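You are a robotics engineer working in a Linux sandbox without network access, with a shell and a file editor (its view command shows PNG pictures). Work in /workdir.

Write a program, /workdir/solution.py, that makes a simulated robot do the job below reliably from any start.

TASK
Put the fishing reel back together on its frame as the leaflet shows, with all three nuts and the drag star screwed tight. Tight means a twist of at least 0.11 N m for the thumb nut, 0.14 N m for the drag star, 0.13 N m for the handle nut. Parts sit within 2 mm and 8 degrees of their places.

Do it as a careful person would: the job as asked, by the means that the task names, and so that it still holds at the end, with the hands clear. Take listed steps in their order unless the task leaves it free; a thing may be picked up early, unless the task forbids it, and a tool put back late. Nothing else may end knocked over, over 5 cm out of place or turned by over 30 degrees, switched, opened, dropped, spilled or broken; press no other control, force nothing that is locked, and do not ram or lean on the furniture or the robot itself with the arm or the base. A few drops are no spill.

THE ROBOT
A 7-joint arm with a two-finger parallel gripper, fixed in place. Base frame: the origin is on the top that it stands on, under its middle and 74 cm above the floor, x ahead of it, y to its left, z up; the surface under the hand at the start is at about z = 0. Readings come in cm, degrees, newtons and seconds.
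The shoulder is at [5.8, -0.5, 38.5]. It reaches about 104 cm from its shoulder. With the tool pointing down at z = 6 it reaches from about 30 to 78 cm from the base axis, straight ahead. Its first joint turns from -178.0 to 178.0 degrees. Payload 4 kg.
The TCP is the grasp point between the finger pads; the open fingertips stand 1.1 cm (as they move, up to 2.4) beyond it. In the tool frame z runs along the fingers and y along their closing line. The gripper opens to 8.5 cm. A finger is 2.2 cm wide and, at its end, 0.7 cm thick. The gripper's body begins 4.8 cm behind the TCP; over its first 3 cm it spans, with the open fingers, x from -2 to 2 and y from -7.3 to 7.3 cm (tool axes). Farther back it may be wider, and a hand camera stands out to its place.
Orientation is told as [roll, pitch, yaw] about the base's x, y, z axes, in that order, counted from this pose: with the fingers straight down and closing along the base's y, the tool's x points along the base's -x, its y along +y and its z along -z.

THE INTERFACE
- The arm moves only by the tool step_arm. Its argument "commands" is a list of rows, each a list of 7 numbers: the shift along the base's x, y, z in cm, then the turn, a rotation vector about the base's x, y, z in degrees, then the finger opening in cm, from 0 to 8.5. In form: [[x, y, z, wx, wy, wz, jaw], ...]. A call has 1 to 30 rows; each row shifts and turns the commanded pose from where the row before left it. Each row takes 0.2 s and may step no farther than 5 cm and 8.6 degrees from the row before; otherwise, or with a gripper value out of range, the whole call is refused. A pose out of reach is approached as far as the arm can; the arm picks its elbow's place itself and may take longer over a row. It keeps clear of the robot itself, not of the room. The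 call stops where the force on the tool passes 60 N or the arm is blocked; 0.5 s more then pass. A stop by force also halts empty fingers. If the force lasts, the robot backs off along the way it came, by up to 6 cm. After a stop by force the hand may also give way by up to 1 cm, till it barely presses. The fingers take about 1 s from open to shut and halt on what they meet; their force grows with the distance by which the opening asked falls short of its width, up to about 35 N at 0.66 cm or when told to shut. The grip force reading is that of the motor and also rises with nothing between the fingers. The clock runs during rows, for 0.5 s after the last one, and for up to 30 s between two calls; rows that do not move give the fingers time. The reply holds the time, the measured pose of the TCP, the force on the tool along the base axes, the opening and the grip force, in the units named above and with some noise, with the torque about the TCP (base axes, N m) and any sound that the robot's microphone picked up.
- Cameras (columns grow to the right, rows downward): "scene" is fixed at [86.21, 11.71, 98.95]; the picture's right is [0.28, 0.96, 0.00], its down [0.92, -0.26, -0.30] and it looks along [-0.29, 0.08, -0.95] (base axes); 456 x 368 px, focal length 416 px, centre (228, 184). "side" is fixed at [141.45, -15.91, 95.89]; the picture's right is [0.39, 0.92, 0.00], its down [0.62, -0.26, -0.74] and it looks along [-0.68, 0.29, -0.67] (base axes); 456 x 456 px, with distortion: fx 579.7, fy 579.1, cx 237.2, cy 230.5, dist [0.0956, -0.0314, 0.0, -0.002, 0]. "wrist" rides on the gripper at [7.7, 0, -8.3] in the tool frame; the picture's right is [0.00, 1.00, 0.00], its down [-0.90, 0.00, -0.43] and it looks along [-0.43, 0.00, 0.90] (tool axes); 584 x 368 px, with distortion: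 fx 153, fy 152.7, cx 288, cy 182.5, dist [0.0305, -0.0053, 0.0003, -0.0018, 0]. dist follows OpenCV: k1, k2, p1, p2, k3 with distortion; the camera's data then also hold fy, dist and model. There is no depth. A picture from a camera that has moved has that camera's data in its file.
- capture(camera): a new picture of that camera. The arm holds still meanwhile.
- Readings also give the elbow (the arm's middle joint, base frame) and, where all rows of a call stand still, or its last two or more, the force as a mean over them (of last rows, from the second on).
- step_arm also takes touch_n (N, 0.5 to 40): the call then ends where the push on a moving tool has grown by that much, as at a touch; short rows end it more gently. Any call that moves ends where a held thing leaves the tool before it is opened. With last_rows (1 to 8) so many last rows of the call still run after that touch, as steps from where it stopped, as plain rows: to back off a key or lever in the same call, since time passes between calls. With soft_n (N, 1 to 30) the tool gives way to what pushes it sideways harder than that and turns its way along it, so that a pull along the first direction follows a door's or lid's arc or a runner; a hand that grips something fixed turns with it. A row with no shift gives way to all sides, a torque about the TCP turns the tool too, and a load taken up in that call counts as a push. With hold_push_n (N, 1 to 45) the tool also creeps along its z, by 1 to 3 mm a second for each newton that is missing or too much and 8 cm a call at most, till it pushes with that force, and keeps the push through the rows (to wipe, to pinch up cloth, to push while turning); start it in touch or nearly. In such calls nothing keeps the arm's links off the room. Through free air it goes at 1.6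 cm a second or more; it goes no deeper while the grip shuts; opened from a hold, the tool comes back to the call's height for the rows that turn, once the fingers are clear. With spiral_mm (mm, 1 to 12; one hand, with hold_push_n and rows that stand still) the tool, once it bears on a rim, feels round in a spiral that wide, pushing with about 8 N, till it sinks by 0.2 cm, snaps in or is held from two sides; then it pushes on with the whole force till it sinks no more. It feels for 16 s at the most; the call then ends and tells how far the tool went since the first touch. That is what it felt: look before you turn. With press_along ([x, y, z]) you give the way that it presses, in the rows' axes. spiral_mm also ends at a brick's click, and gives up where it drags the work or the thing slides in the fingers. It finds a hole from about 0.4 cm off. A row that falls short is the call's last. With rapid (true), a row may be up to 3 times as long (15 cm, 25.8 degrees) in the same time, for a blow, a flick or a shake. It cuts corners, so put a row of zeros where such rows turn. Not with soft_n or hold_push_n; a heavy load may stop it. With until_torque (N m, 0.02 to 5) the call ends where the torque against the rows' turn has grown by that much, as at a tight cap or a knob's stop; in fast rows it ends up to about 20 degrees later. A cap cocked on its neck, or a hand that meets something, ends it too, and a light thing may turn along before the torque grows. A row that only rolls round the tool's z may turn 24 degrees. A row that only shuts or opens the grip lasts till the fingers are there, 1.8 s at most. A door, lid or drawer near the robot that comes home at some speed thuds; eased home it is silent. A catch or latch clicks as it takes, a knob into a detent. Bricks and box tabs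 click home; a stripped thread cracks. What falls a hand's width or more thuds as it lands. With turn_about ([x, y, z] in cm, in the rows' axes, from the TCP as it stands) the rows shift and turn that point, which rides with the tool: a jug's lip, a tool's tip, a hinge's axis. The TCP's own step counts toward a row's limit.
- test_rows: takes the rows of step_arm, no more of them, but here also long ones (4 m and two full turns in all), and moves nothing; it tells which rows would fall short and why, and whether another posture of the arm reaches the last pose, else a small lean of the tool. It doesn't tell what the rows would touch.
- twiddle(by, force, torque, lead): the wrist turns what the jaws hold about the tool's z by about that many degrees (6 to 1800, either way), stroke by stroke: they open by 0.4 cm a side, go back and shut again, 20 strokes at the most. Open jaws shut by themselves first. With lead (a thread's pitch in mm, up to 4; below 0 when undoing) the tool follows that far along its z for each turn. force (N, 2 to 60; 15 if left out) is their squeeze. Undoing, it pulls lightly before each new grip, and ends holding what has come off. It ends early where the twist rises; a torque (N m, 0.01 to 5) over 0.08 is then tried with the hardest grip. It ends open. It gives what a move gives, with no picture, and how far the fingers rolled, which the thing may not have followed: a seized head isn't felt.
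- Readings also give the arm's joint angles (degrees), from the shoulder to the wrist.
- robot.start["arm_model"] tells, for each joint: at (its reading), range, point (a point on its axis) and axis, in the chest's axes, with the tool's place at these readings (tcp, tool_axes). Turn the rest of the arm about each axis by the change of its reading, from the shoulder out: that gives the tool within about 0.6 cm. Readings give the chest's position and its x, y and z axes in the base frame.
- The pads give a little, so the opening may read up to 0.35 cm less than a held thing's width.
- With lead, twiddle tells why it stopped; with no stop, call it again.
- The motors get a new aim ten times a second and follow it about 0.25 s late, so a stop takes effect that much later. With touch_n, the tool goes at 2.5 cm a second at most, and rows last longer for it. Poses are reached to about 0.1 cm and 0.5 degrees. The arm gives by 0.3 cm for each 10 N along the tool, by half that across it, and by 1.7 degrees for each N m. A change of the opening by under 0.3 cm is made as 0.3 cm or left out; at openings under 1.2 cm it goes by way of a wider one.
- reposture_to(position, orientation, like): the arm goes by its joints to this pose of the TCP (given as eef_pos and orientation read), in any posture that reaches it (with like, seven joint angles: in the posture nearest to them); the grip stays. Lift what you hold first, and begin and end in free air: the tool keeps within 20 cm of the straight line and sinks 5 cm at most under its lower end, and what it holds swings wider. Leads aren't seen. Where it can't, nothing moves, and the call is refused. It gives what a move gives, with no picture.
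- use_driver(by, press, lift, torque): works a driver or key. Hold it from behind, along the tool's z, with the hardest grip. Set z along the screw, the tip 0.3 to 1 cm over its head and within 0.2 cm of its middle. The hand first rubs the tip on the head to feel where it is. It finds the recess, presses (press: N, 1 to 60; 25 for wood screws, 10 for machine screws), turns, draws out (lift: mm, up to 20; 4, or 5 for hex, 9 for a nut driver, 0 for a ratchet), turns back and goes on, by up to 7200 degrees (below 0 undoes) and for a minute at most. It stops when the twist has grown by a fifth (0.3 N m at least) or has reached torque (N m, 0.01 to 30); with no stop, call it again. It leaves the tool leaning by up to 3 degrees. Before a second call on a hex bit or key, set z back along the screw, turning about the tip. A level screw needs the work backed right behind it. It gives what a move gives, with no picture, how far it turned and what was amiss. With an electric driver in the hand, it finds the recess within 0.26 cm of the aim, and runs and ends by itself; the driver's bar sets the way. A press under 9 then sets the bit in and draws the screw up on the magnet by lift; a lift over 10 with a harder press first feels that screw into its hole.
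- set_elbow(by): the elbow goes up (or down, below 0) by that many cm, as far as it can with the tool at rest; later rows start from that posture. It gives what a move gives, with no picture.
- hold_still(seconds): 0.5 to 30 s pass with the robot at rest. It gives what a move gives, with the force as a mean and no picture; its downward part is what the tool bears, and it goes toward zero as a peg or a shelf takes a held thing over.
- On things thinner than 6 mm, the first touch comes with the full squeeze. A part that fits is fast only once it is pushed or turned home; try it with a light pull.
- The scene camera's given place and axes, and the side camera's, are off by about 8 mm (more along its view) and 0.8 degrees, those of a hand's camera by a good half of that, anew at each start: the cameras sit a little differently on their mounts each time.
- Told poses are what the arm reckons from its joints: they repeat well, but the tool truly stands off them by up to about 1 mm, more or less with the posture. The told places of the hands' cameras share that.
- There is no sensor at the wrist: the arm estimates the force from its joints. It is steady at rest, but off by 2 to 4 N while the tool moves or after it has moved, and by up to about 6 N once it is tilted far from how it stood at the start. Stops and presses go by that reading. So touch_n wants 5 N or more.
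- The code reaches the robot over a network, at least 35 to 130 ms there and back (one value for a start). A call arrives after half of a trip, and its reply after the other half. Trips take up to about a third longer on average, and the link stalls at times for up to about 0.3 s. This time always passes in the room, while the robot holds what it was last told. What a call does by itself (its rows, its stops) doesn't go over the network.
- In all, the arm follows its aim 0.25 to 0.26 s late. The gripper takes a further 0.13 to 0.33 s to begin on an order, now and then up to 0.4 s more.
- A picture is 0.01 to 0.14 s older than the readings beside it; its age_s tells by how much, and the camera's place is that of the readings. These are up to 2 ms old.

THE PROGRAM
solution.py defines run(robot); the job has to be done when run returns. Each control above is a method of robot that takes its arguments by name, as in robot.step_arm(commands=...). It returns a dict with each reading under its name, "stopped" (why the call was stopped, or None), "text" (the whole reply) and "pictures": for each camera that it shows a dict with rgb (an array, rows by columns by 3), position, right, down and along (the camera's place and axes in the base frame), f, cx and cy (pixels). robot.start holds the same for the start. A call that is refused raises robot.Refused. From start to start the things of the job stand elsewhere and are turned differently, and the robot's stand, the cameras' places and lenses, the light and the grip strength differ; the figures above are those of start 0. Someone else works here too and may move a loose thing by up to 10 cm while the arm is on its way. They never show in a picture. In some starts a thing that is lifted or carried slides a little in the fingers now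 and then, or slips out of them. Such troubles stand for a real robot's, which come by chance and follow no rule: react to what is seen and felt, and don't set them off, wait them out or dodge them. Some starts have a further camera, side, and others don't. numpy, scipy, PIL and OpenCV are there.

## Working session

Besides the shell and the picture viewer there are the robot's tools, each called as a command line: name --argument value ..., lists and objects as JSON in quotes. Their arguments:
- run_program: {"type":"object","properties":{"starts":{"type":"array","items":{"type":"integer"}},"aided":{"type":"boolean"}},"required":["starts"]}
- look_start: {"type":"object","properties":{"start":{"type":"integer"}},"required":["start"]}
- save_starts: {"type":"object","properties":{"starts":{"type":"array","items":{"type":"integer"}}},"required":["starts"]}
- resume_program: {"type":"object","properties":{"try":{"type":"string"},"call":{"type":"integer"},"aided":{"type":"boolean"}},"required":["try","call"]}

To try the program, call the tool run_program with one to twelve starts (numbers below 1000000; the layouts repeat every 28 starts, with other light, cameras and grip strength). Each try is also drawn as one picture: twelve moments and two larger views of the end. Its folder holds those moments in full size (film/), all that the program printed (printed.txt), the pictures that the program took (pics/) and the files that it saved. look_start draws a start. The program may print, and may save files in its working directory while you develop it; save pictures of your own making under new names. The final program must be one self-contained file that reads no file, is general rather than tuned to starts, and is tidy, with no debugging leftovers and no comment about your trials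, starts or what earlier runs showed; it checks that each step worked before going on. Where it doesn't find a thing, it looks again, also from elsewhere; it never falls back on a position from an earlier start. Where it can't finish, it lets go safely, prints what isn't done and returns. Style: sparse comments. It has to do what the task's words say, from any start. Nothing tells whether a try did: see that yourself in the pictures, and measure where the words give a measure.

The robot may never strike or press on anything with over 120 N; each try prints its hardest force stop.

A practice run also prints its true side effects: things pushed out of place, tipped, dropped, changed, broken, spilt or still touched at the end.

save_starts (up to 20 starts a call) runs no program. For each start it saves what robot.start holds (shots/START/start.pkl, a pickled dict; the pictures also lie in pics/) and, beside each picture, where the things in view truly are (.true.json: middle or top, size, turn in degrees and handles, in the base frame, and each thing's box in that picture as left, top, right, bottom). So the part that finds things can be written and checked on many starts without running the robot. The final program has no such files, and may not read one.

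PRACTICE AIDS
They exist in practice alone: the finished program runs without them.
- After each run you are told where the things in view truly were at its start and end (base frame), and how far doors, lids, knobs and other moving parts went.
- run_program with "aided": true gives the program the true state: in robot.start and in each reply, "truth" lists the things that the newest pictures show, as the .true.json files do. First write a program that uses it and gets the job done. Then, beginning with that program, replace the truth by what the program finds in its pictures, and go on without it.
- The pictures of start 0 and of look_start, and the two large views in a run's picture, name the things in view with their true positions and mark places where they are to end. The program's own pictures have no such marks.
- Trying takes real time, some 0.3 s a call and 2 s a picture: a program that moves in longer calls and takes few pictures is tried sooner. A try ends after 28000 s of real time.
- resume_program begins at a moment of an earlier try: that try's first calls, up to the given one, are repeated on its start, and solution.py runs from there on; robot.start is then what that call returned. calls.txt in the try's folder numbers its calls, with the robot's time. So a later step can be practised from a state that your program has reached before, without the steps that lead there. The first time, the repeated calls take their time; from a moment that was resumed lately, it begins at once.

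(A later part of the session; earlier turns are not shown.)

run_program --starts '[221,227,228,232,233,234,235,236,237,238,239,240]'

```text
start 221: the program ran to its end; ended at 1692 s after 576 calls; force stops 0; side effects: none; picture: runs/032_start221/film.png
truly, at the start (base frame, cm): line spool middle [42.1, -1.9, 4.1], turned 87.0 degrees; bridge plate middle [17.2, 27.2, 3.7], turned 111.0 degrees; pinion middle [61.7, 13.1, 0.7], turned -63.0 degrees; main gear middle [38.8, 10.4, 0.5], turned 25.0 degrees; drag washer middle [17.6, -8.7, 1.7], turned -35.0 degrees; drag sleeve middle [53.4, -12.0, 1.4], turned 40.0 degrees; side cover middle [65.7, 22.8, 1.9], turned -101.0 degrees; paddle handle middle [67.2, -2.7, 1.6], turned 112.0 degrees; thumb nut middle [74.2, 1.9, 0.8], turned 174.0 degrees; thumb nut middle [83.6, 4.0, 0.8], turned 70.0 degrees; drag star middle [90.0, 1.3, 0.5], turned 150.0 degrees; handle nut middle [57.2, 0.3, 0.9], turned -161.0 degrees
truly, at the end (base frame, cm): line spool middle [49.9, 9.0, 6.6], turned 102.0 degrees; bridge plate middle [50.0, 8.5, 12.1], turned 0.0 degrees; pinion middle [50.0, 8.9, 9.6], turned -137.0 degrees; main gear middle [50.0, 6.2, 9.4], turned 86.0 degrees; drag washer middle [50.0, 6.2, 10.1], turned -45.0 degrees; drag sleeve middle [50.0, 6.2, 11.6], turned 71.0 degrees; side cover middle [49.9, 8.6, 10.7], turned -1.0 degrees; paddle handle middle [50.0, 6.3, 15.5], turned 180.0 degrees; thumb nut middle [53.6, 9.6, 12.0], turned 148.0 degrees; thumb nut middle [46.5, 9.6, 12.0], turned 90.0 degrees; drag star middle [50.0, 6.2, 13.5], turned -180.0 degrees; handle nut middle [50.0, 6.2, 15.3], turned 174.0 degrees; leaflet middle [47.4, 42.0, 13.3], turned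 -3.0 degrees; spool block middle [31.0, 17.0, 0.7], turned 0.0 degrees
Trying again, as the bridge plate slid in the fingers.
The thumb nut slipped out of the fingers; looking for it.
Trying again, as the thumb nut slid in the fingers.
The reel is assembled, with its nuts and the drag star tight.

start 227: the program ran to its end; ended at 1744 s after 592 calls; force stops 0; side effects: none; picture: runs/032_start227/film.png
truly, at the start (base frame, cm): line spool middle [46.2, 44.8, 4.1], turned -29.0 degrees; bridge plate middle [84.4, 20.5, 3.7], turned -100.0 degrees; pinion middle [27.0, 23.1, 0.7], turned -65.0 degrees; main gear middle [62.3, 55.2, 0.5], turned 37.0 degrees; drag washer middle [78.2, 50.0, 1.7], turned 163.0 degrees; drag sleeve middle [35.5, 47.9, 1.4], turned -134.0 degrees; side cover middle [0.4, 35.8, 1.9], turned -155.0 degrees; paddle handle middle [25.3, 60.8, 1.6], turned -73.0 degrees; thumb nut middle [32.8, 32.7, 0.8], turned 166.0 degrees; thumb nut middle [34.3, 55.7, 0.8], turned -78.0 degrees; drag star middle [28.0, 45.4, 0.5], turned -156.0 degrees; handle nut middle [54.5, 36.0, 0.9], turned -84.0 degrees
truly, at the end (base frame, cm): line spool middle [45.0, 36.0, 6.6], turned -89.0 degrees; bridge plate middle [45.1, 36.3, 12.1], turned 180.0 degrees; pinion middle [45.0, 35.9, 9.6], turned 9.0 degrees; main gear middle [45.1, 38.6, 9.4], turned -18.0 degrees; drag washer middle [45.1, 38.6, 10.1], turned -63.0 degrees; drag sleeve middle [45.0, 38.6, 11.6], turned -140.0 degrees; side cover middle [45.0, 36.4, 10.7], turned 179.0 degrees; paddle handle middle [45.1, 38.7, 15.5], turned -180.0 degrees; thumb nut middle [48.6, 35.4, 12.0], turned 66.0 degrees; thumb nut middle [41.5, 35.4, 12.0], turned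 -140.0 degrees; drag star middle [45.1, 38.6, 13.5], turned -180.0 degrees; handle nut middle [45.1, 38.6, 15.3], turned -102.0 degrees; leaflet middle [44.5, 4.2, 13.3], turned -179.0 degrees; spool block middle [64.0, 28.0, 0.7], turned 180.0 degrees
Trying again, as the line spool slid in the fingers.
The main gear slipped out of the fingers; looking for it.
The main gear slipped out of the fingers; looking for it.
Trying again, as the main gear slid in the fingers.
Trying again, as the drag washer slid in the fingers.
The reel is assembled, with its nuts and the drag star tight.

start 228: the program ran to its end; ended at 1426 s after 440 calls; force stops 0; side effects: none; picture: runs/032_start228/film.png
truly, at the start (base frame, cm): line spool middle [53.8, -23.0, 4.1], turned -133.0 degrees; bridge plate middle [25.4, -19.2, 3.7], turned 6.0 degrees; pinion middle [63.5, -12.1, 0.7], turned 168.0 degrees; main gear middle [36.0, -35.2, 0.5], turned -135.0 degrees; drag washer middle [44.1, -23.9, 1.7], turned 15.0 degrees; drag sleeve middle [45.3, -12.6, 1.4], turned 109.0 degrees; side cover middle [59.8, 13.9, 1.9], turned -130.0 degrees; paddle handle middle [70.0, 26.3, 1.6], turned 98.0 degrees; thumb nut middle [54.8, -11.4, 0.8], turned -152.0 degrees; thumb nut middle [73.7, 17.8, 0.8], turned 121.0 degrees; drag star middle [68.5, -15.4, 0.5], turned 55.0 degrees; handle nut middle [43.8, 6.1, 0.9], turned -79.0 degrees; washer peg middle [44.1, -23.9, 1.1], turned 15.0 degrees; spool block middle [31.1, -8.5, 0.7], turned 45.0 degrees
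truly, at the end (base frame, cm): line spool middle [50.2, -0.8, 6.6], turned -73.0 degrees; bridge plate middle [50.5, -1.0, 12.1], turned 45.0 degrees; pinion middle [50.2, -0.7, 9.6], turned 168.0 degrees; main gear middle [52.2, -2.7, 9.4], turned -134.0 degrees; drag washer middle [52.2, -2.6, 10.1], turned 28.0 degrees; drag sleeve middle [52.2, -2.6, 11.6], turned 108.0 degrees; side cover middle [50.5, -1.0, 10.7], turned 44.0 degrees; paddle handle middle [52.2, -2.6, 15.5], turned 44.0 degrees; thumb nut middle [47.3, -2.8, 12.0], turned 137.0 degrees; thumb nut middle [52.3, 2.2, 12.0], turned 124.0 degrees; drag star middle [52.2, -2.6, 13.5], turned 60.0 degrees; handle nut middle [52.2, -2.6, 15.3], turned 153.0 degrees; leaflet middle [30.4, 22.5, 13.3], turned 42.0 degrees; spool block middle [31.1, -8.5, 0.7], turned 45.0 degrees; washer peg middle [44.1, -23.9, 1.1], turned 15.0 degrees
The reel is assembled, with its nuts and the drag star tight.

start 232: the program ran to its end; ended at 1523 s after 482 calls; force stops 0; side effects: none; picture: runs/032_start232/film.png
truly, at the start (base frame, cm): line spool middle [12.5, 53.7, 4.1], turned 79.0 degrees; bridge plate middle [17.7, 24.7, 3.7], turned 101.0 degrees; pinion middle [29.3, 40.1, 0.7], turned 46.0 degrees; main gear middle [31.6, 23.8, 0.5], turned -155.0 degrees; drag washer middle [12.1, 36.8, 1.7], turned 30.0 degrees; drag sleeve middle [85.2, 24.7, 1.4], turned -59.0 degrees; side cover middle [58.0, 39.2, 1.9], turned 134.0 degrees; paddle handle middle [50.6, 15.8, 1.6], turned 49.0 degrees; thumb nut middle [52.8, 24.0, 0.8], turned -12.0 degrees; thumb nut middle [56.5, 29.8, 0.8], turned 0.0 degrees; drag star middle [81.1, 51.5, 0.5], turned -37.0 degrees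; handle nut middle [63.7, 22.0, 0.9], turned 126.0 degrees
truly, at the end (base frame, cm): line spool middle [40.0, 34.0, 6.6], turned 4.0 degrees; bridge plate middle [40.0, 33.6, 12.1], turned 0.0 degrees; main gear middle [40.0, 31.3, 9.4], turned -126.0 degrees; drag washer middle [40.0, 31.2, 10.1], turned 15.0 degrees; drag sleeve middle [40.1, 31.3, 11.6], turned -83.0 degrees; side cover middle [40.0, 33.6, 10.7], turned 0.0 degrees; paddle handle middle [39.9, 31.3, 15.5], turned 0.0 degrees; thumb nut middle [43.6, 34.6, 12.0], turned -40.0 degrees; thumb nut middle [36.5, 34.6, 12.0], turned -68.0 degrees; drag star middle [40.0, 31.3, 13.5], turned -30.0 degrees; handle nut middle [40.0, 31.3, 15.3], turned 114.0 degrees; spool block middle [21.0, 42.0, 0.7], turned 0.0 degrees; washer peg middle [12.1, 36.8, 1.1], turned 30.0 degrees; leaflet middle [51.5, 63.6, 13.3], turned 7.0 degrees
The reel is assembled, with its nuts and the drag star tight.

start 233: the program ran to its end; ended at 1678 s after 550 calls; force stops 0; side effects: none; picture: runs/032_start233/film.png
truly, at the start (base frame, cm): line spool middle [75.1, 15.0, 4.1], turned -139.0 degrees; bridge plate middle [44.9, 15.9, 3.7], turned 36.0 degrees; pinion middle [62.2, 21.5, 0.7], turned 28.0 degrees; main gear middle [55.7, -11.6, 0.5], turned -170.0 degrees; drag washer middle [41.5, -11.4, 1.7], turned 59.0 degrees; drag sleeve middle [71.1, 22.5, 1.4], turned 5.0 degrees; side cover middle [69.6, 6.0, 1.9], turned -58.0 degrees; paddle handle middle [80.7, 35.5, 1.6], turned -130.0 degrees; thumb nut middle [76.1, 38.9, 0.8], turned -98.0 degrees; thumb nut middle [63.9, 25.6, 0.8], turned 70.0 degrees; drag star middle [70.0, 36.5, 0.5], turned -152.0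 degrees; handle nut middle [77.2, 0.4, 0.9], turned -113.0 degrees; washer peg middle [41.5, -11.4, 1.1], turned 59.0 degrees
truly, at the end (base frame, cm): line spool middle [57.3, 13.4, 6.6], turned -147.0 degrees; bridge plate middle [57.6, 13.2, 12.1], turned 45.0 degrees; pinion middle [57.3, 13.4, 9.6], turned -177.0 degrees; main gear middle [59.2, 11.6, 9.4], turned 161.0 degrees; drag washer middle [59.3, 11.6, 10.1], turned 56.0 degrees; drag sleeve middle [59.2, 11.6, 11.6], turned -7.0 degrees; side cover middle [57.6, 13.2, 10.7], turned 46.0 degrees; paddle handle middle [59.2, 11.5, 15.5], turned -136.0 degrees; thumb nut middle [59.4, 16.4, 12.0], turned -101.0 degrees; thumb nut middle [54.3, 11.4, 12.0], turned 17.0 degrees; drag star middle [59.2, 11.6, 13.5], turned -165.0 degrees; handle nut middle [59.2, 11.6, 15.3], turned -128.0 degrees; leaflet middle [36.2, 31.6, 13.3], turned 44.0 degrees; spool block middle [38.2, 5.7, 0.7], turned 45.0 degrees
The pinion slipped out of the fingers; looking for it.
Trying again, as the pinion has moved.
Trying again, as there is no way to take hold of the pinion.
Trying again, as there is no way to take hold of the pinion.
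The handle nut slipped out of the fingers; looking for it.
The reel is assembled, with its nuts and the drag star tight.

start 234: the program ran to its end; ended at 2623 s after 911 calls; force stops 0; side effects: none; picture: runs/032_start234/film.png
truly, at the start (base frame, cm): line spool middle [61.5, -9.0, 4.1], turned -152.0 degrees; bridge plate middle [16.8, -22.3, 3.7], turned -128.0 degrees; pinion middle [44.8, -20.1, 0.7], turned -19.0 degrees; main gear middle [52.3, -13.5, 0.5], turned 49.0 degrees; drag washer middle [40.2, -30.3, 1.7], turned 68.0 degrees; drag sleeve middle [39.1, -2.5, 1.4], turned 1.0 degrees; side cover middle [61.4, 9.4, 1.9], turned -49.0 degrees; paddle handle middle [67.6, 20.9, 1.6], turned 84.0 degrees; thumb nut middle [58.2, 24.4, 0.8], turned 32.0 degrees; thumb nut middle [74.8, 33.3, 0.8], turned 124.0 degrees; drag star middle [77.6, 0.4, 0.5], turned -61.0 degrees; handle nut middle [41.5, -12.0, 0.9], turned 91.0 degrees; leaflet middle [34.6, 24.8, 13.3], turned 53.0 degrees
truly, at the end (base frame, cm): line spool middle [50.2, -0.7, 6.6], turned -106.0 degrees; bridge plate middle [50.5, -0.9, 12.1], turned 44.0 degrees; pinion middle [50.2, -0.7, 9.6], turned -5.0 degrees; main gear middle [52.1, -2.6, 9.4], turned 32.0 degrees; drag washer middle [52.2, -2.5, 10.1], turned 90.0 degrees; drag sleeve middle [52.1, -2.5, 11.6], turned 10.0 degrees; side cover middle [50.4, -1.0, 10.7], turned 44.0 degrees; paddle handle middle [52.2, -2.6, 15.5], turned 36.0 degrees; thumb nut middle [47.3, -2.8, 12.0], turned -39.0 degrees; thumb nut middle [52.3, 2.2, 12.0], turned 102.0 degrees; drag star middle [52.1, -2.6, 13.5], turned -60.0 degrees; handle nut middle [52.1, -2.6, 15.3], turned 55.0 degrees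; leaflet middle [34.6, 24.8, 13.3], turned 53.0 degrees; spool block middle [31.1, -8.5, 0.7], turned 45.0 degrees
Trying again, as the grip missed the side cover.
Stopped: the handle does not lie along the frame. Not done: the handle.

start 235: the program ran to its end; ended at 1762 s after 609 calls; force stops 0; side effects: none; picture: runs/032_start235/film.png
truly, at the start (base frame, cm): line spool middle [29.0, 12.6, 4.1], turned -3.0 degrees; bridge plate middle [19.4, 38.9, 3.7], turned -57.0 degrees; pinion middle [74.9, 33.8, 0.7], turned -44.0 degrees; main gear middle [49.7, 18.6, 0.5], turned -2.0 degrees; drag washer middle [30.9, 25.0, 1.7], turned -9.0 degrees; drag sleeve middle [67.2, 8.1, 1.4], turned 99.0 degrees; side cover middle [62.9, 42.5, 1.9], turned -43.0 degrees; paddle handle middle [94.7, 22.4, 1.6], turned -150.0 degrees; thumb nut middle [58.1, 21.3, 0.8], turned -41.0 degrees; thumb nut middle [64.6, 25.1, 0.8], turned -165.0 degrees; drag star middle [92.9, 41.1, 0.5], turned 104.0 degrees; handle nut middle [48.2, 37.6, 0.9], turned -123.0 degrees
truly, at the end (base frame, cm): line spool middle [55.0, 29.0, 6.6], turned -3.0 degrees; bridge plate middle [55.0, 28.6, 12.1], turned 0.0 degrees; pinion middle [55.0, 28.9, 9.6], turned -118.0 degrees; main gear middle [55.0, 26.3, 9.4], turned 76.0 degrees; drag washer middle [55.1, 26.2, 10.1], turned -3.0 degrees; drag sleeve middle [55.0, 26.2, 11.6], turned 114.0 degrees; side cover middle [55.0, 28.6, 10.7], turned -1.0 degrees; paddle handle middle [55.1, 26.2, 15.5], turned -180.0 degrees; thumb nut middle [58.6, 29.6, 12.0], turned 5.0 degrees; thumb nut middle [51.5, 29.6, 12.0], turned 127.0 degrees; drag star middle [55.0, 26.2, 13.5], turned -135.0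 degrees; handle nut middle [55.0, 26.2, 15.3], turned -166.0 degrees; washer peg middle [30.9, 25.0, 1.1], turned -9.0 degrees; spool block middle [36.0, 37.0, 0.7], turned 0.0 degrees; leaflet middle [50.7, 62.5, 13.3], turned -3.0 degrees
Trying again, as the bridge plate did not go on.
Trying again, as the thumb nut has moved.
The thumb nut slipped out of the fingers; looking for it.
The reel is assembled, with its nuts and the drag star tight.

start 236: the program ran to its end; ended at 1496 s after 470 calls; force stops 0; side effects: none; picture: runs/032_start236/film.png
truly, at the start (base frame, cm): line spool middle [50.0, 37.9, 4.1], turned -82.0 degrees; bridge plate middle [19.5, 52.7, 3.7], turned -90.0 degrees; pinion middle [34.4, 37.3, 0.7], turned -146.0 degrees; main gear middle [48.8, 18.4, 0.5], turned 157.0 degrees; drag washer middle [16.1, 34.6, 1.7], turned 15.0 degrees; drag sleeve middle [72.8, 11.7, 1.4], turned -71.0 degrees; side cover middle [47.4, 8.4, 1.9], turned 61.0 degrees; paddle handle middle [78.0, 38.5, 1.6], turned -128.0 degrees; thumb nut middle [86.6, 15.6, 0.8], turned -136.0 degrees; thumb nut middle [62.6, 23.8, 0.8], turned -8.0 degrees; drag star middle [60.0, 31.2, 0.5], turned 175.0 degrees; handle nut middle [32.0, 24.0, 0.9], turned -78.0 degrees; spool block middle [26.0, 37.0, 0.7], turned 0.0 degrees; leaflet middle [49.3, 61.5, 13.3], turned -6.0 degrees
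truly, at the end (base frame, cm): line spool middle [45.0, 29.0, 6.6], turned -112.0 degrees; bridge plate middle [44.9, 28.6, 12.1], turned 0.0 degrees; pinion middle [44.9, 29.0, 9.6], turned -89.0 degrees; main gear middle [44.9, 26.2, 9.4], turned -87.0 degrees; drag washer middle [44.9, 26.2, 10.1], turned -15.0 degrees; drag sleeve middle [44.9, 26.3, 11.6], turned -26.0 degrees; side cover middle [45.0, 28.6, 10.7], turned -1.0 degrees; paddle handle middle [45.0, 26.2, 15.5], turned -1.0 degrees; thumb nut middle [48.6, 29.6, 12.0], turned -114.0 degrees; thumb nut middle [41.5, 29.6, 12.0], turned -66.0 degrees; drag star middle [44.9, 26.3, 13.5], turned -180.0 degrees; handle nut middle [44.9, 26.3, 15.3], turned -110.0 degrees; spool block middle [26.0, 37.0, 0.7], turned 0.0 degrees; washer peg middle [16.1, 34.6, 1.1], turned 15.0 degrees
The reel is assembled, with its nuts and the drag star tight.

start 237: the program ran to its end; ended at 1551 s after 501 calls; force stops 0; side effects: none; picture: runs/032_start237/film.png
truly, at the start (base frame, cm): line spool middle [37.4, 42.8, 4.1], turned -70.0 degrees; bridge plate middle [-0.7, 37.2, 3.7], turned 79.0 degrees; pinion middle [29.8, 18.9, 0.7], turned -57.0 degrees; main gear middle [28.8, 41.7, 0.5], turned 137.0 degrees; drag washer middle [16.8, 34.7, 1.7], turned -1.0 degrees; drag sleeve middle [72.9, 38.7, 1.4], turned -50.0 degrees; side cover middle [59.8, 39.5, 1.9], turned 7.0 degrees; paddle handle middle [61.4, 9.2, 1.6], turned 68.0 degrees; thumb nut middle [44.1, 22.7, 0.8], turned 89.0 degrees; thumb nut middle [52.6, 26.0, 0.8], turned -100.0 degrees; drag star middle [67.2, 19.1, 0.5], turned -174.0 degrees; handle nut middle [32.8, 26.5, 0.9], turned -169.0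 degrees; spool block middle [21.0, 42.0, 0.7], turned 0.0 degrees; washer peg middle [16.8, 34.7, 1.1], turned -1.0 degrees
truly, at the end (base frame, cm): line spool middle [40.0, 34.0, 6.6], turned -115.0 degrees; bridge plate middle [40.0, 33.6, 12.1], turned 0.0 degrees; pinion middle [40.0, 34.0, 9.6], turned 14.0 degrees; main gear middle [40.0, 31.3, 9.4], turned 136.0 degrees; drag washer middle [40.0, 31.3, 10.1], turned -13.0 degrees; drag sleeve middle [40.0, 31.2, 11.6], turned -20.0 degrees; side cover middle [40.0, 33.6, 10.7], turned 0.0 degrees; paddle handle middle [40.1, 31.2, 15.5], turned 179.0 degrees; thumb nut middle [36.5, 34.6, 12.0], turned 147.0 degrees; thumb nut middle [43.6, 34.6, 12.0], turned -122.0 degrees; drag star middle [40.0, 31.3, 13.5], turned 152.0 degrees; handle nut middle [40.0, 31.3, 15.3], turned -153.0 degrees; spool block middle [21.0, 42.0, 0.7], turned 0.0 degrees; washer peg middle [16.8, 34.7, 1.1], turned -1.0 degrees; leaflet middle [49.5, 64.6, 13.3], turned 3.0 degrees
The handle nut slipped out of the fingers; looking for it.
The reel is assembled, with its nuts and the drag star tight.

start 238: the program ran to its end; ended at 1638 s after 514 calls; force stops 0; side effects: none; picture: runs/032_start238/film.png
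truly, at the start (base frame, cm): line spool middle [38.3, 30.0, 4.1], turned -60.0 degrees; bridge plate middle [39.8, 17.9, 3.7], turned -135.0 degrees; pinion middle [43.3, 42.3, 0.7], turned 156.0 degrees; main gear middle [27.9, 12.8, 0.5], turned -149.0 degrees; drag washer middle [22.6, 36.0, 1.7], turned 22.0 degrees; drag sleeve middle [48.2, 48.0, 1.4], turned 94.0 degrees; side cover middle [68.3, 19.9, 1.9], turned -4.0 degrees; paddle handle middle [71.5, 43.8, 1.6], turned 23.0 degrees; thumb nut middle [37.8, 37.3, 0.8], turned 53.0 degrees; thumb nut middle [52.0, 41.6, 0.8], turned 51.0 degrees; drag star middle [82.8, 16.8, 0.5], turned -130.0 degrees; handle nut middle [79.2, 24.4, 0.9], turned -62.0 degrees; spool block middle [31.0, 42.0, 0.7], turned 0.0 degrees; washer peg middle [22.6, 36.0, 1.1], turned 22.0 degrees
truly, at the end (base frame, cm): line spool middle [50.0, 34.0, 6.6], turned -90.0 degrees; bridge plate middle [50.0, 33.5, 12.1], turned 0.0 degrees; pinion middle [50.0, 33.9, 9.6], turned -170.0 degrees; main gear middle [50.0, 31.2, 9.4], turned -117.0 degrees; drag washer middle [50.0, 31.3, 10.1], turned 15.0 degrees; drag sleeve middle [50.1, 31.2, 11.6], turned 80.0 degrees; side cover middle [50.1, 33.6, 10.7], turned 1.0 degrees; paddle handle middle [50.1, 31.1, 15.5], turned -1.0 degrees; thumb nut middle [46.5, 34.6, 12.0], turned -30.0 degrees; thumb nut middle [53.6, 34.6, 12.0], turned -41.0 degrees; drag star middle [50.0, 31.2, 13.5], turned -105.0 degrees; handle nut middle [50.0, 31.2, 15.3], turned -79.0 degrees; spool block middle [31.0, 42.0, 0.7], turned 0.0 degrees; washer peg middle [22.6, 36.0, 1.1], turned 22.0 degrees
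Trying again, as the main gear has moved.
Trying again, as the thumb nut has moved.
The drag star slipped out of the fingers; looking for it.
The reel is assembled, with its nuts and the drag star tight.

start 239: the program ran to its end; ended at 1492 s after 468 calls; force stops 0; side effects: none; picture: runs/032_start239/film.png
truly, at the start (base frame, cm): line spool middle [53.6, 35.3, 4.1], turned 89.0 degrees; bridge plate middle [15.3, 34.4, 3.7], turned -152.0 degrees; pinion middle [39.4, 40.0, 0.7], turned -158.0 degrees; main gear middle [38.9, 32.6, 0.5], turned 170.0 degrees; drag washer middle [13.7, 22.4, 1.7], turned 15.0 degrees; drag sleeve middle [84.6, 21.5, 1.4], turned 45.0 degrees; side cover middle [57.0, -1.1, 1.9], turned 72.0 degrees; paddle handle middle [72.2, 6.5, 1.6], turned -140.0 degrees; thumb nut middle [48.6, 7.5, 0.8], turned 32.0 degrees; thumb nut middle [46.0, 35.6, 0.8], turned 12.0 degrees; drag star middle [71.2, 31.3, 0.5], turned -96.0 degrees; handle nut middle [29.8, 14.8, 0.9], turned 17.0 degrees
truly, at the end (base frame, cm): line spool middle [50.0, 23.9, 6.6], turned 75.0 degrees; bridge plate middle [49.9, 23.6, 12.1], turned 0.0 degrees; pinion middle [49.9, 23.9, 9.6], turned -72.0 degrees; main gear middle [49.9, 21.3, 9.4], turned -145.0 degrees; drag washer middle [49.9, 21.2, 10.1], turned 3.0 degrees; drag sleeve middle [50.0, 21.2, 11.6], turned 103.0 degrees; side cover middle [50.0, 23.6, 10.7], turned 1.0 degrees; paddle handle middle [50.0, 21.3, 15.5], turned 179.0 degrees; thumb nut middle [46.5, 24.6, 12.0], turned -24.0 degrees; thumb nut middle [53.6, 24.6, 12.0], turned -54.0 degrees; drag star middle [49.9, 21.3, 13.5], turned -90.0 degrees; handle nut middle [49.9, 21.3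, 15.3], turned -50.0 degrees; spool block middle [31.0, 32.0, 0.7], turned 0.0 degrees; washer peg middle [13.7, 22.4, 1.1], turned 15.0 degrees; leaflet middle [49.5, 55.4, 13.3], turned 5.0 degrees
Trying again, as no clear way for the arm.
The reel is assembled, with its nuts and the drag star tight.

start 240: the program ran to its end; ended at 1478 s after 469 calls; force stops 0; side effects: none; picture: runs/032_start240/film.png
truly, at the start (base frame, cm): line spool middle [44.9, 45.4, 4.1], turned -79.0 degrees; bridge plate middle [39.9, 9.4, 3.7], turned 141.0 degrees; pinion middle [20.6, 43.1, 0.7], turned -134.0 degrees; main gear middle [50.1, 21.0, 0.5], turned -94.0 degrees; drag washer middle [19.7, 31.7, 1.7], turned -36.0 degrees; drag sleeve middle [57.3, 22.2, 1.4], turned 104.0 degrees; side cover middle [57.6, 47.2, 1.9], turned 2.0 degrees; paddle handle middle [82.1, 21.8, 1.6], turned 155.0 degrees; thumb nut middle [38.8, 38.4, 0.8], turned -143.0 degrees; thumb nut middle [77.7, 39.4, 0.8], turned 72.0 degrees; drag star middle [69.4, 23.1, 0.5], turned -158.0 degrees; handle nut middle [67.9, 57.0, 0.9], turned 22.0 degrees; washer peg middle [19.7, 31.7, 1.1], turned -36.0 degrees; spool block middle [31.0, 42.0, 0.7], turned 0.0 degrees; leaflet middle [42.3, 67.5, 13.3], turned 2.0 degrees
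truly, at the end (base frame, cm): line spool middle [50.0, 34.0, 6.6], turned -109.0 degrees; bridge plate middle [49.9, 33.6, 12.1], turned -1.0 degrees; pinion middle [49.9, 34.0, 9.6], turned -152.0 degrees; main gear middle [49.9, 31.3, 9.4], turned -35.0 degrees; drag washer middle [49.9, 31.3, 10.1], turned -48.0 degrees; drag sleeve middle [49.9, 31.3, 11.6], turned 102.0 degrees; side cover middle [50.0, 33.5, 10.7], turned 0.0 degrees; paddle handle middle [50.0, 31.2, 15.5], turned 179.0 degrees; thumb nut middle [46.5, 34.6, 12.0], turned 151.0 degrees; thumb nut middle [53.6, 34.6, 12.0], turned 40.0 degrees; drag star middle [49.9, 31.3, 13.5], turned -150.0 degrees; handle nut middle [49.9, 31.3, 15.3], turned -22.0 degrees; spool block middle [31.0, 42.0, 0.7], turned 0.0 degrees; washer peg middle [19.7, 31.7, 1.1], turned -36.0 degrees; leaflet middle [42.3, 67.5, 13.3], turned 2.0 degrees
The reel is assembled, with its nuts and the drag star tight.
```

```bash
cd /workdir; grep -v '   \.' runs/032_start234/log.txt | grep -A100 'DONE drag star' | cut -c1-160; cat dev/m_crank.py
```

```text
[1206s #386 p65 r2748] DONE drag star
[1213s #389 p66 r2757] confirm paddle handle [67.64 20.83  0.  ] moved 0.087 up 1.0 score 0.765 1  pres 0.908 
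[1213s #389 p66 r2758] grasp paddle handle direct True tilt 0.0 0.0 opening 2.88 of 12 r 65.073
[1220s #392 p67 r2766] confirm paddle handle [67.65 20.83  0.  ] moved 0.002 up 1.0 score 0.741 2  pres 0.695 
[1224s #396 p68 r2771] gripped paddle handle 1.77 0.194
[1234s #401 p69 r2787] slide paddle handle 0.091 -0.03 0.0
[1240s #406 p69 r2799] foot paddle handle 1.74
[1249s #408 p69 r2855] SPIRAL paddle handle 0.06 0.267
[1260s #417 p72 r2875] HANDLE [-0.07  0.1  -0.18] -0.69 3
[1285s #434 p75 r2928] HANDLE [-0.01 -0.08 -0.18] 0.182 3
[1303s #447 p75 r2969] DONE paddle handle
[1309s #451 p76 r2976] confirm handle nut [ 41.54 -11.96   0.  ] moved 0.024 up 1.0 score 0.461 1  pres 2.67 
[1309s #451 p76 r2977] grasp handle nut direct True tilt 0.0 0.0 opening 3.17 of 13 r 37.5
[1313s #454 p77 r2982] confirm handle nut [ 41.54 -11.94   0.  ] moved 0.021 up 1.0 score 0.515 2  pres 2.396 
[1318s #458 p78 r2989] gripped handle nut 2.01 0.061
[1327s #463 p79 r3009] slide handle nut 0.144 -0.12 0.0
[1333s #468 p79 r3023] foot handle nut 0.01
[1394s #483 p79 r3255] twiddled handle nut 14.8 720.0 0.0
[1456s #488 p79 r3463] twiddled handle nut 14.6 720.0 0.0
[1518s #493 p79 r3666] twiddled handle nut 14.4 720.0 0.0
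[1540s #495 p79 r3740] twiddled handle nut 14.4 2.0 0.208
[1556s #500 p79 r3802] twiddled handle nut 14.4 1.0 0.325
[1571s #505 p79 r3860] twiddled handle nut 14.4 1.0 0.325
[1586s #510 p79 r3908] twiddled handle nut 14.4 2.0 0.325
[1587s #511 p79 r3909] DONE handle nut
[1594s #517 p82 r3920] HANDLE [ 0.04 -0.05 -0.16] -11.087 3
[1637s #524 p82 r4061] twiddled handle nut 14.467 -240.0 0.0
[1648s #532 p85 r4077] HANDLE [-0.09 -0.02 -0.06] 77.941 3
[1708s #560 p85 r4311] twiddled handle nut 14.419 172.0 0.208
[1723s #565 p85 r4368] twiddled handle nut 14.419 1.0 0.325
[1738s #570 p85 r4422] twiddled handle nut 14.418 1.0 0.325
[1754s #575 p85 r4475] twiddled handle nut 14.418 1.0 0.325
[1764s #582 p88 r4494] HANDLE [ 0.04 -0.04 -0.15] -10.694 3
[1814s #595 p88 r4695] twiddled handle nut 14.485 -240.0 0.0
[1824s #602 p91 r4710] HANDLE [-0.08  0.03 -0.12] 56.429 3
[1886s #631 p91 r4902] twiddled handle nut 14.437 172.0 0.208
[1901s #636 p91 r4954] twiddled handle nut 14.437 1.0 0.325
[1914s #638 p91 r5003] twiddled handle nut 14.436 1.0 0.325
[1928s #640 p91 r5063] twiddled handle nut 14.431 21.0 0.325
[1940s #647 p94 r5082] HANDLE [ 0.04 -0.03 -0.2 ] -10.429 3
[1981s #660 p94 r5199] twiddled handle nut 14.497 -240.0 0.0
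[1993s #668 p97 r5213] HANDLE [-0.11  0.07 -0.16] 25.799 3
[2049s #690 p97 r5368] twiddled handle nut 14.449 172.0 0.208
[2065s #695 p97 r5407] twiddled handle nut 14.449 1.0 0.325
[2080s #700 p97 r5444] twiddled handle nut 14.449 1.0 0.325
[2097s #705 p97 r5488] twiddled handle nut 14.443 22.0 0.325
[2109s #712 p100 r5505] HANDLE [ 0.05 -0.04 -0.16] -10.138 3
[2159s #725 p100 r5662] twiddled handle nut 14.509 -240.0 0.0
[2170s #733 p103 r5677] HANDLE [-0.08  0.03 -0.11] 56.22 3
[2230s #759 p103 r5845] twiddled handle nut 14.462 172.0 0.208
[2245s #764 p103 r5878] twiddled handle nut 14.461 2.0 0.325
[2260s #769 p103 r5910] twiddled handle nut 14.461 1.0 0.325
[2276s #774 p103 r5951] twiddled handle nut 14.455 21.0 0.325
[2289s #781 p106 r5967] HANDLE [ 0.05 -0.02 -0.15] -9.846 3
[2338s #794 p106 r6104] twiddled handle nut 14.522 -240.0 0.0
[2349s #802 p109 r6126] HANDLE [-0.09  0.02 -0.1 ] 57.416 3
[2411s #831 p109 r6374] twiddled handle nut 14.474 172.0 0.208
[2427s #836 p109 r6441] twiddled handle nut 14.474 1.0 0.325
[2442s #841 p109 r6500] twiddled handle nut 14.473 1.0 0.325
[2456s #846 p109 r6556] twiddled handle nut 14.473 1.0 0.325
[2468s #853 p112 r6574] HANDLE [ 0.05 -0.05 -0.17] -9.433 3
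[2509s #866 p112 r6739] twiddled handle nut 14.54 -240.0 0.0
[2518s #873 p115 r6753] HANDLE [-0.11  0.07 -0.14] 26.294 3
[2566s #895 p115 r6890] twiddled handle nut 14.492 172.0 0.208
[2580s #897 p115 r6941] twiddled handle nut 14.486 22.0 0.325
[2592s #899 p115 r6990] twiddled handle nut 14.485 2.0 0.325
[2605s #901 p115 r7038] twiddled handle nut 14.485 1.0 0.325
[2618s #909 p118 r7057] HANDLE [ 0.05 -0.03 -0.17] -9.101 3
[2618s #909 p118 r7057] Traceback (most recent call last):
  File "solution.py", line 1898, in real_run
    job.align(job.things[done - 2], thing, seat)
    ~~~~~~~~~^^^^^^^^^^^^^^^^^^^^^^^^^^^^^^^^^^^
  File "solution.py", line 1871, in align
    raise Impasse('the handle does not lie along the frame')
<run_path>.Impasse: the handle does not lie along the frame


SAVED = {'chest position': [-0.0, -0.0, 38.5], 'arm_model': {'at': [-33.83, 32.51, -78.55, 90.15, 32.08, 83.66, 133.4], 'range': [[-175.0, 175.0], [-126.0, 126.0], [-175.0, 175.0], [2.0, 145.0], [-175.0, 175.0], [-117.0, 117.0], [-175.0, 175.0]], 'point': [[6.0, 0.0, -12.83], [5.7, -0.45, 0.0], [14.74, -7.27, 17.75], [23.76, -13.17, 35.82], [37.64, 2.28, 33.89], [44.87, 9.94, 32.73], [44.89, 9.95, 15.99]], 'axis': [[0.0, 0.0, 1.0], [0.5567, 0.8307, 0.0], [-0.4464, 0.2992, -0.8433], [-0.5761, 0.625, 0.5267], [-0.6835, -0.7218, 0.1089], [-0.7262, 0.6875, -0.0014], [-0.002, -0.0001, 1.0]], 'slides': [False, False, False, False, False, False, False], 'tcp': [44.92, 9.95, 1.78], 'tool_axes': [[-1.0, 0.0006, -0.002], [0.0006, 1.0, 0.0001], [0.002, 0.0001, -1.0]]}}
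EXTRA = {k: np.array(v) for k, v in {'lens': [[0.00044718305963509296, -0.9019952191271736, -0.43174578712366535, 7.715484547819095], [0.9999998936866439, 0.00045192413622418756, 9.160390903789617e-05, -0.07000000000000028], [0.00011249005390879272, -0.431745782187038, 0.9019953253258526, -8.323478731417815], [0.0, 0.0, 0.0, 1.0]], 'mount': [0.34389036627026526, 0.13492041403107713, 0.1716208886458941, -0.3680015277185303, -0.30445156239277893, -0.3160331329871802], 'frame': [[-0.7071673935025387, 0.7070461636744985, 0.0, 55.8501409352051], [-0.7070461636744985, -0.7071673935025387, 0.0, 7.697026580867618], [0.0, 0.0, 1.0, 0.0], [0.0, 0.0, 0.0, 1.0]], 'leaflet': [[-0.7314121614911145, 0.6819356641376779, 0.0, 82.01143089433614], [-0.6819356641376779, -0.7314121614911145, 0.0, -11.679941904276536], [0.0, 0.0, 1.0, 0.0], [0.0, 0.0, 0.0, 1.0]]}.items()}
def resumed(robot):
    reply = robot.step_arm(commands=[[0, 0, 0, 0, 0, 0, JAW]])
    robot.start = {**reply, **SAVED}
    job = Job.__new__(Job); job.robot, job.arm = robot, Arm(robot)
    job.things = [Thing(kind) for kind in [seat.kind for seat in SEATS] + list(HOLDERS)]; job.spots = []
    for k, v in EXTRA.items(): setattr(job, k, v)
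    return job

JAW = 3.1
def T(name):
    t = [t for t in _TRUTH if t['name'] == name][0]
    return t['centre'][2], t['yaw']
def dev_main(robot):
    job = resumed(robot)
    for thing, seat in zip(job.things, SEATS):
        thing.pose, thing.fitted = job.frame @ pose(seat.place), True
    handle, nut = job.things[10:12]; nut.turned = 2120
    real = job.skew
    def skew():
        e = real(); log('>>', e, T('paddle handle'), T('handle nut'), T('drag star'), heading(job.frame[:3, 0])); return e
    job.skew = skew
    down = job.screw_down
    def first(*a): job.screw_down = down
    job.screw_down = first
    job.tighten(nut, SEATS[-1]); skew()
    log('>> second test'); job.screw(nut, SEATS[-1], -240, .52); skew(); job.crank(50); skew()
    job.tighten(nut, SEATS[-1]); skew()
    job.withdraw(nut)
```

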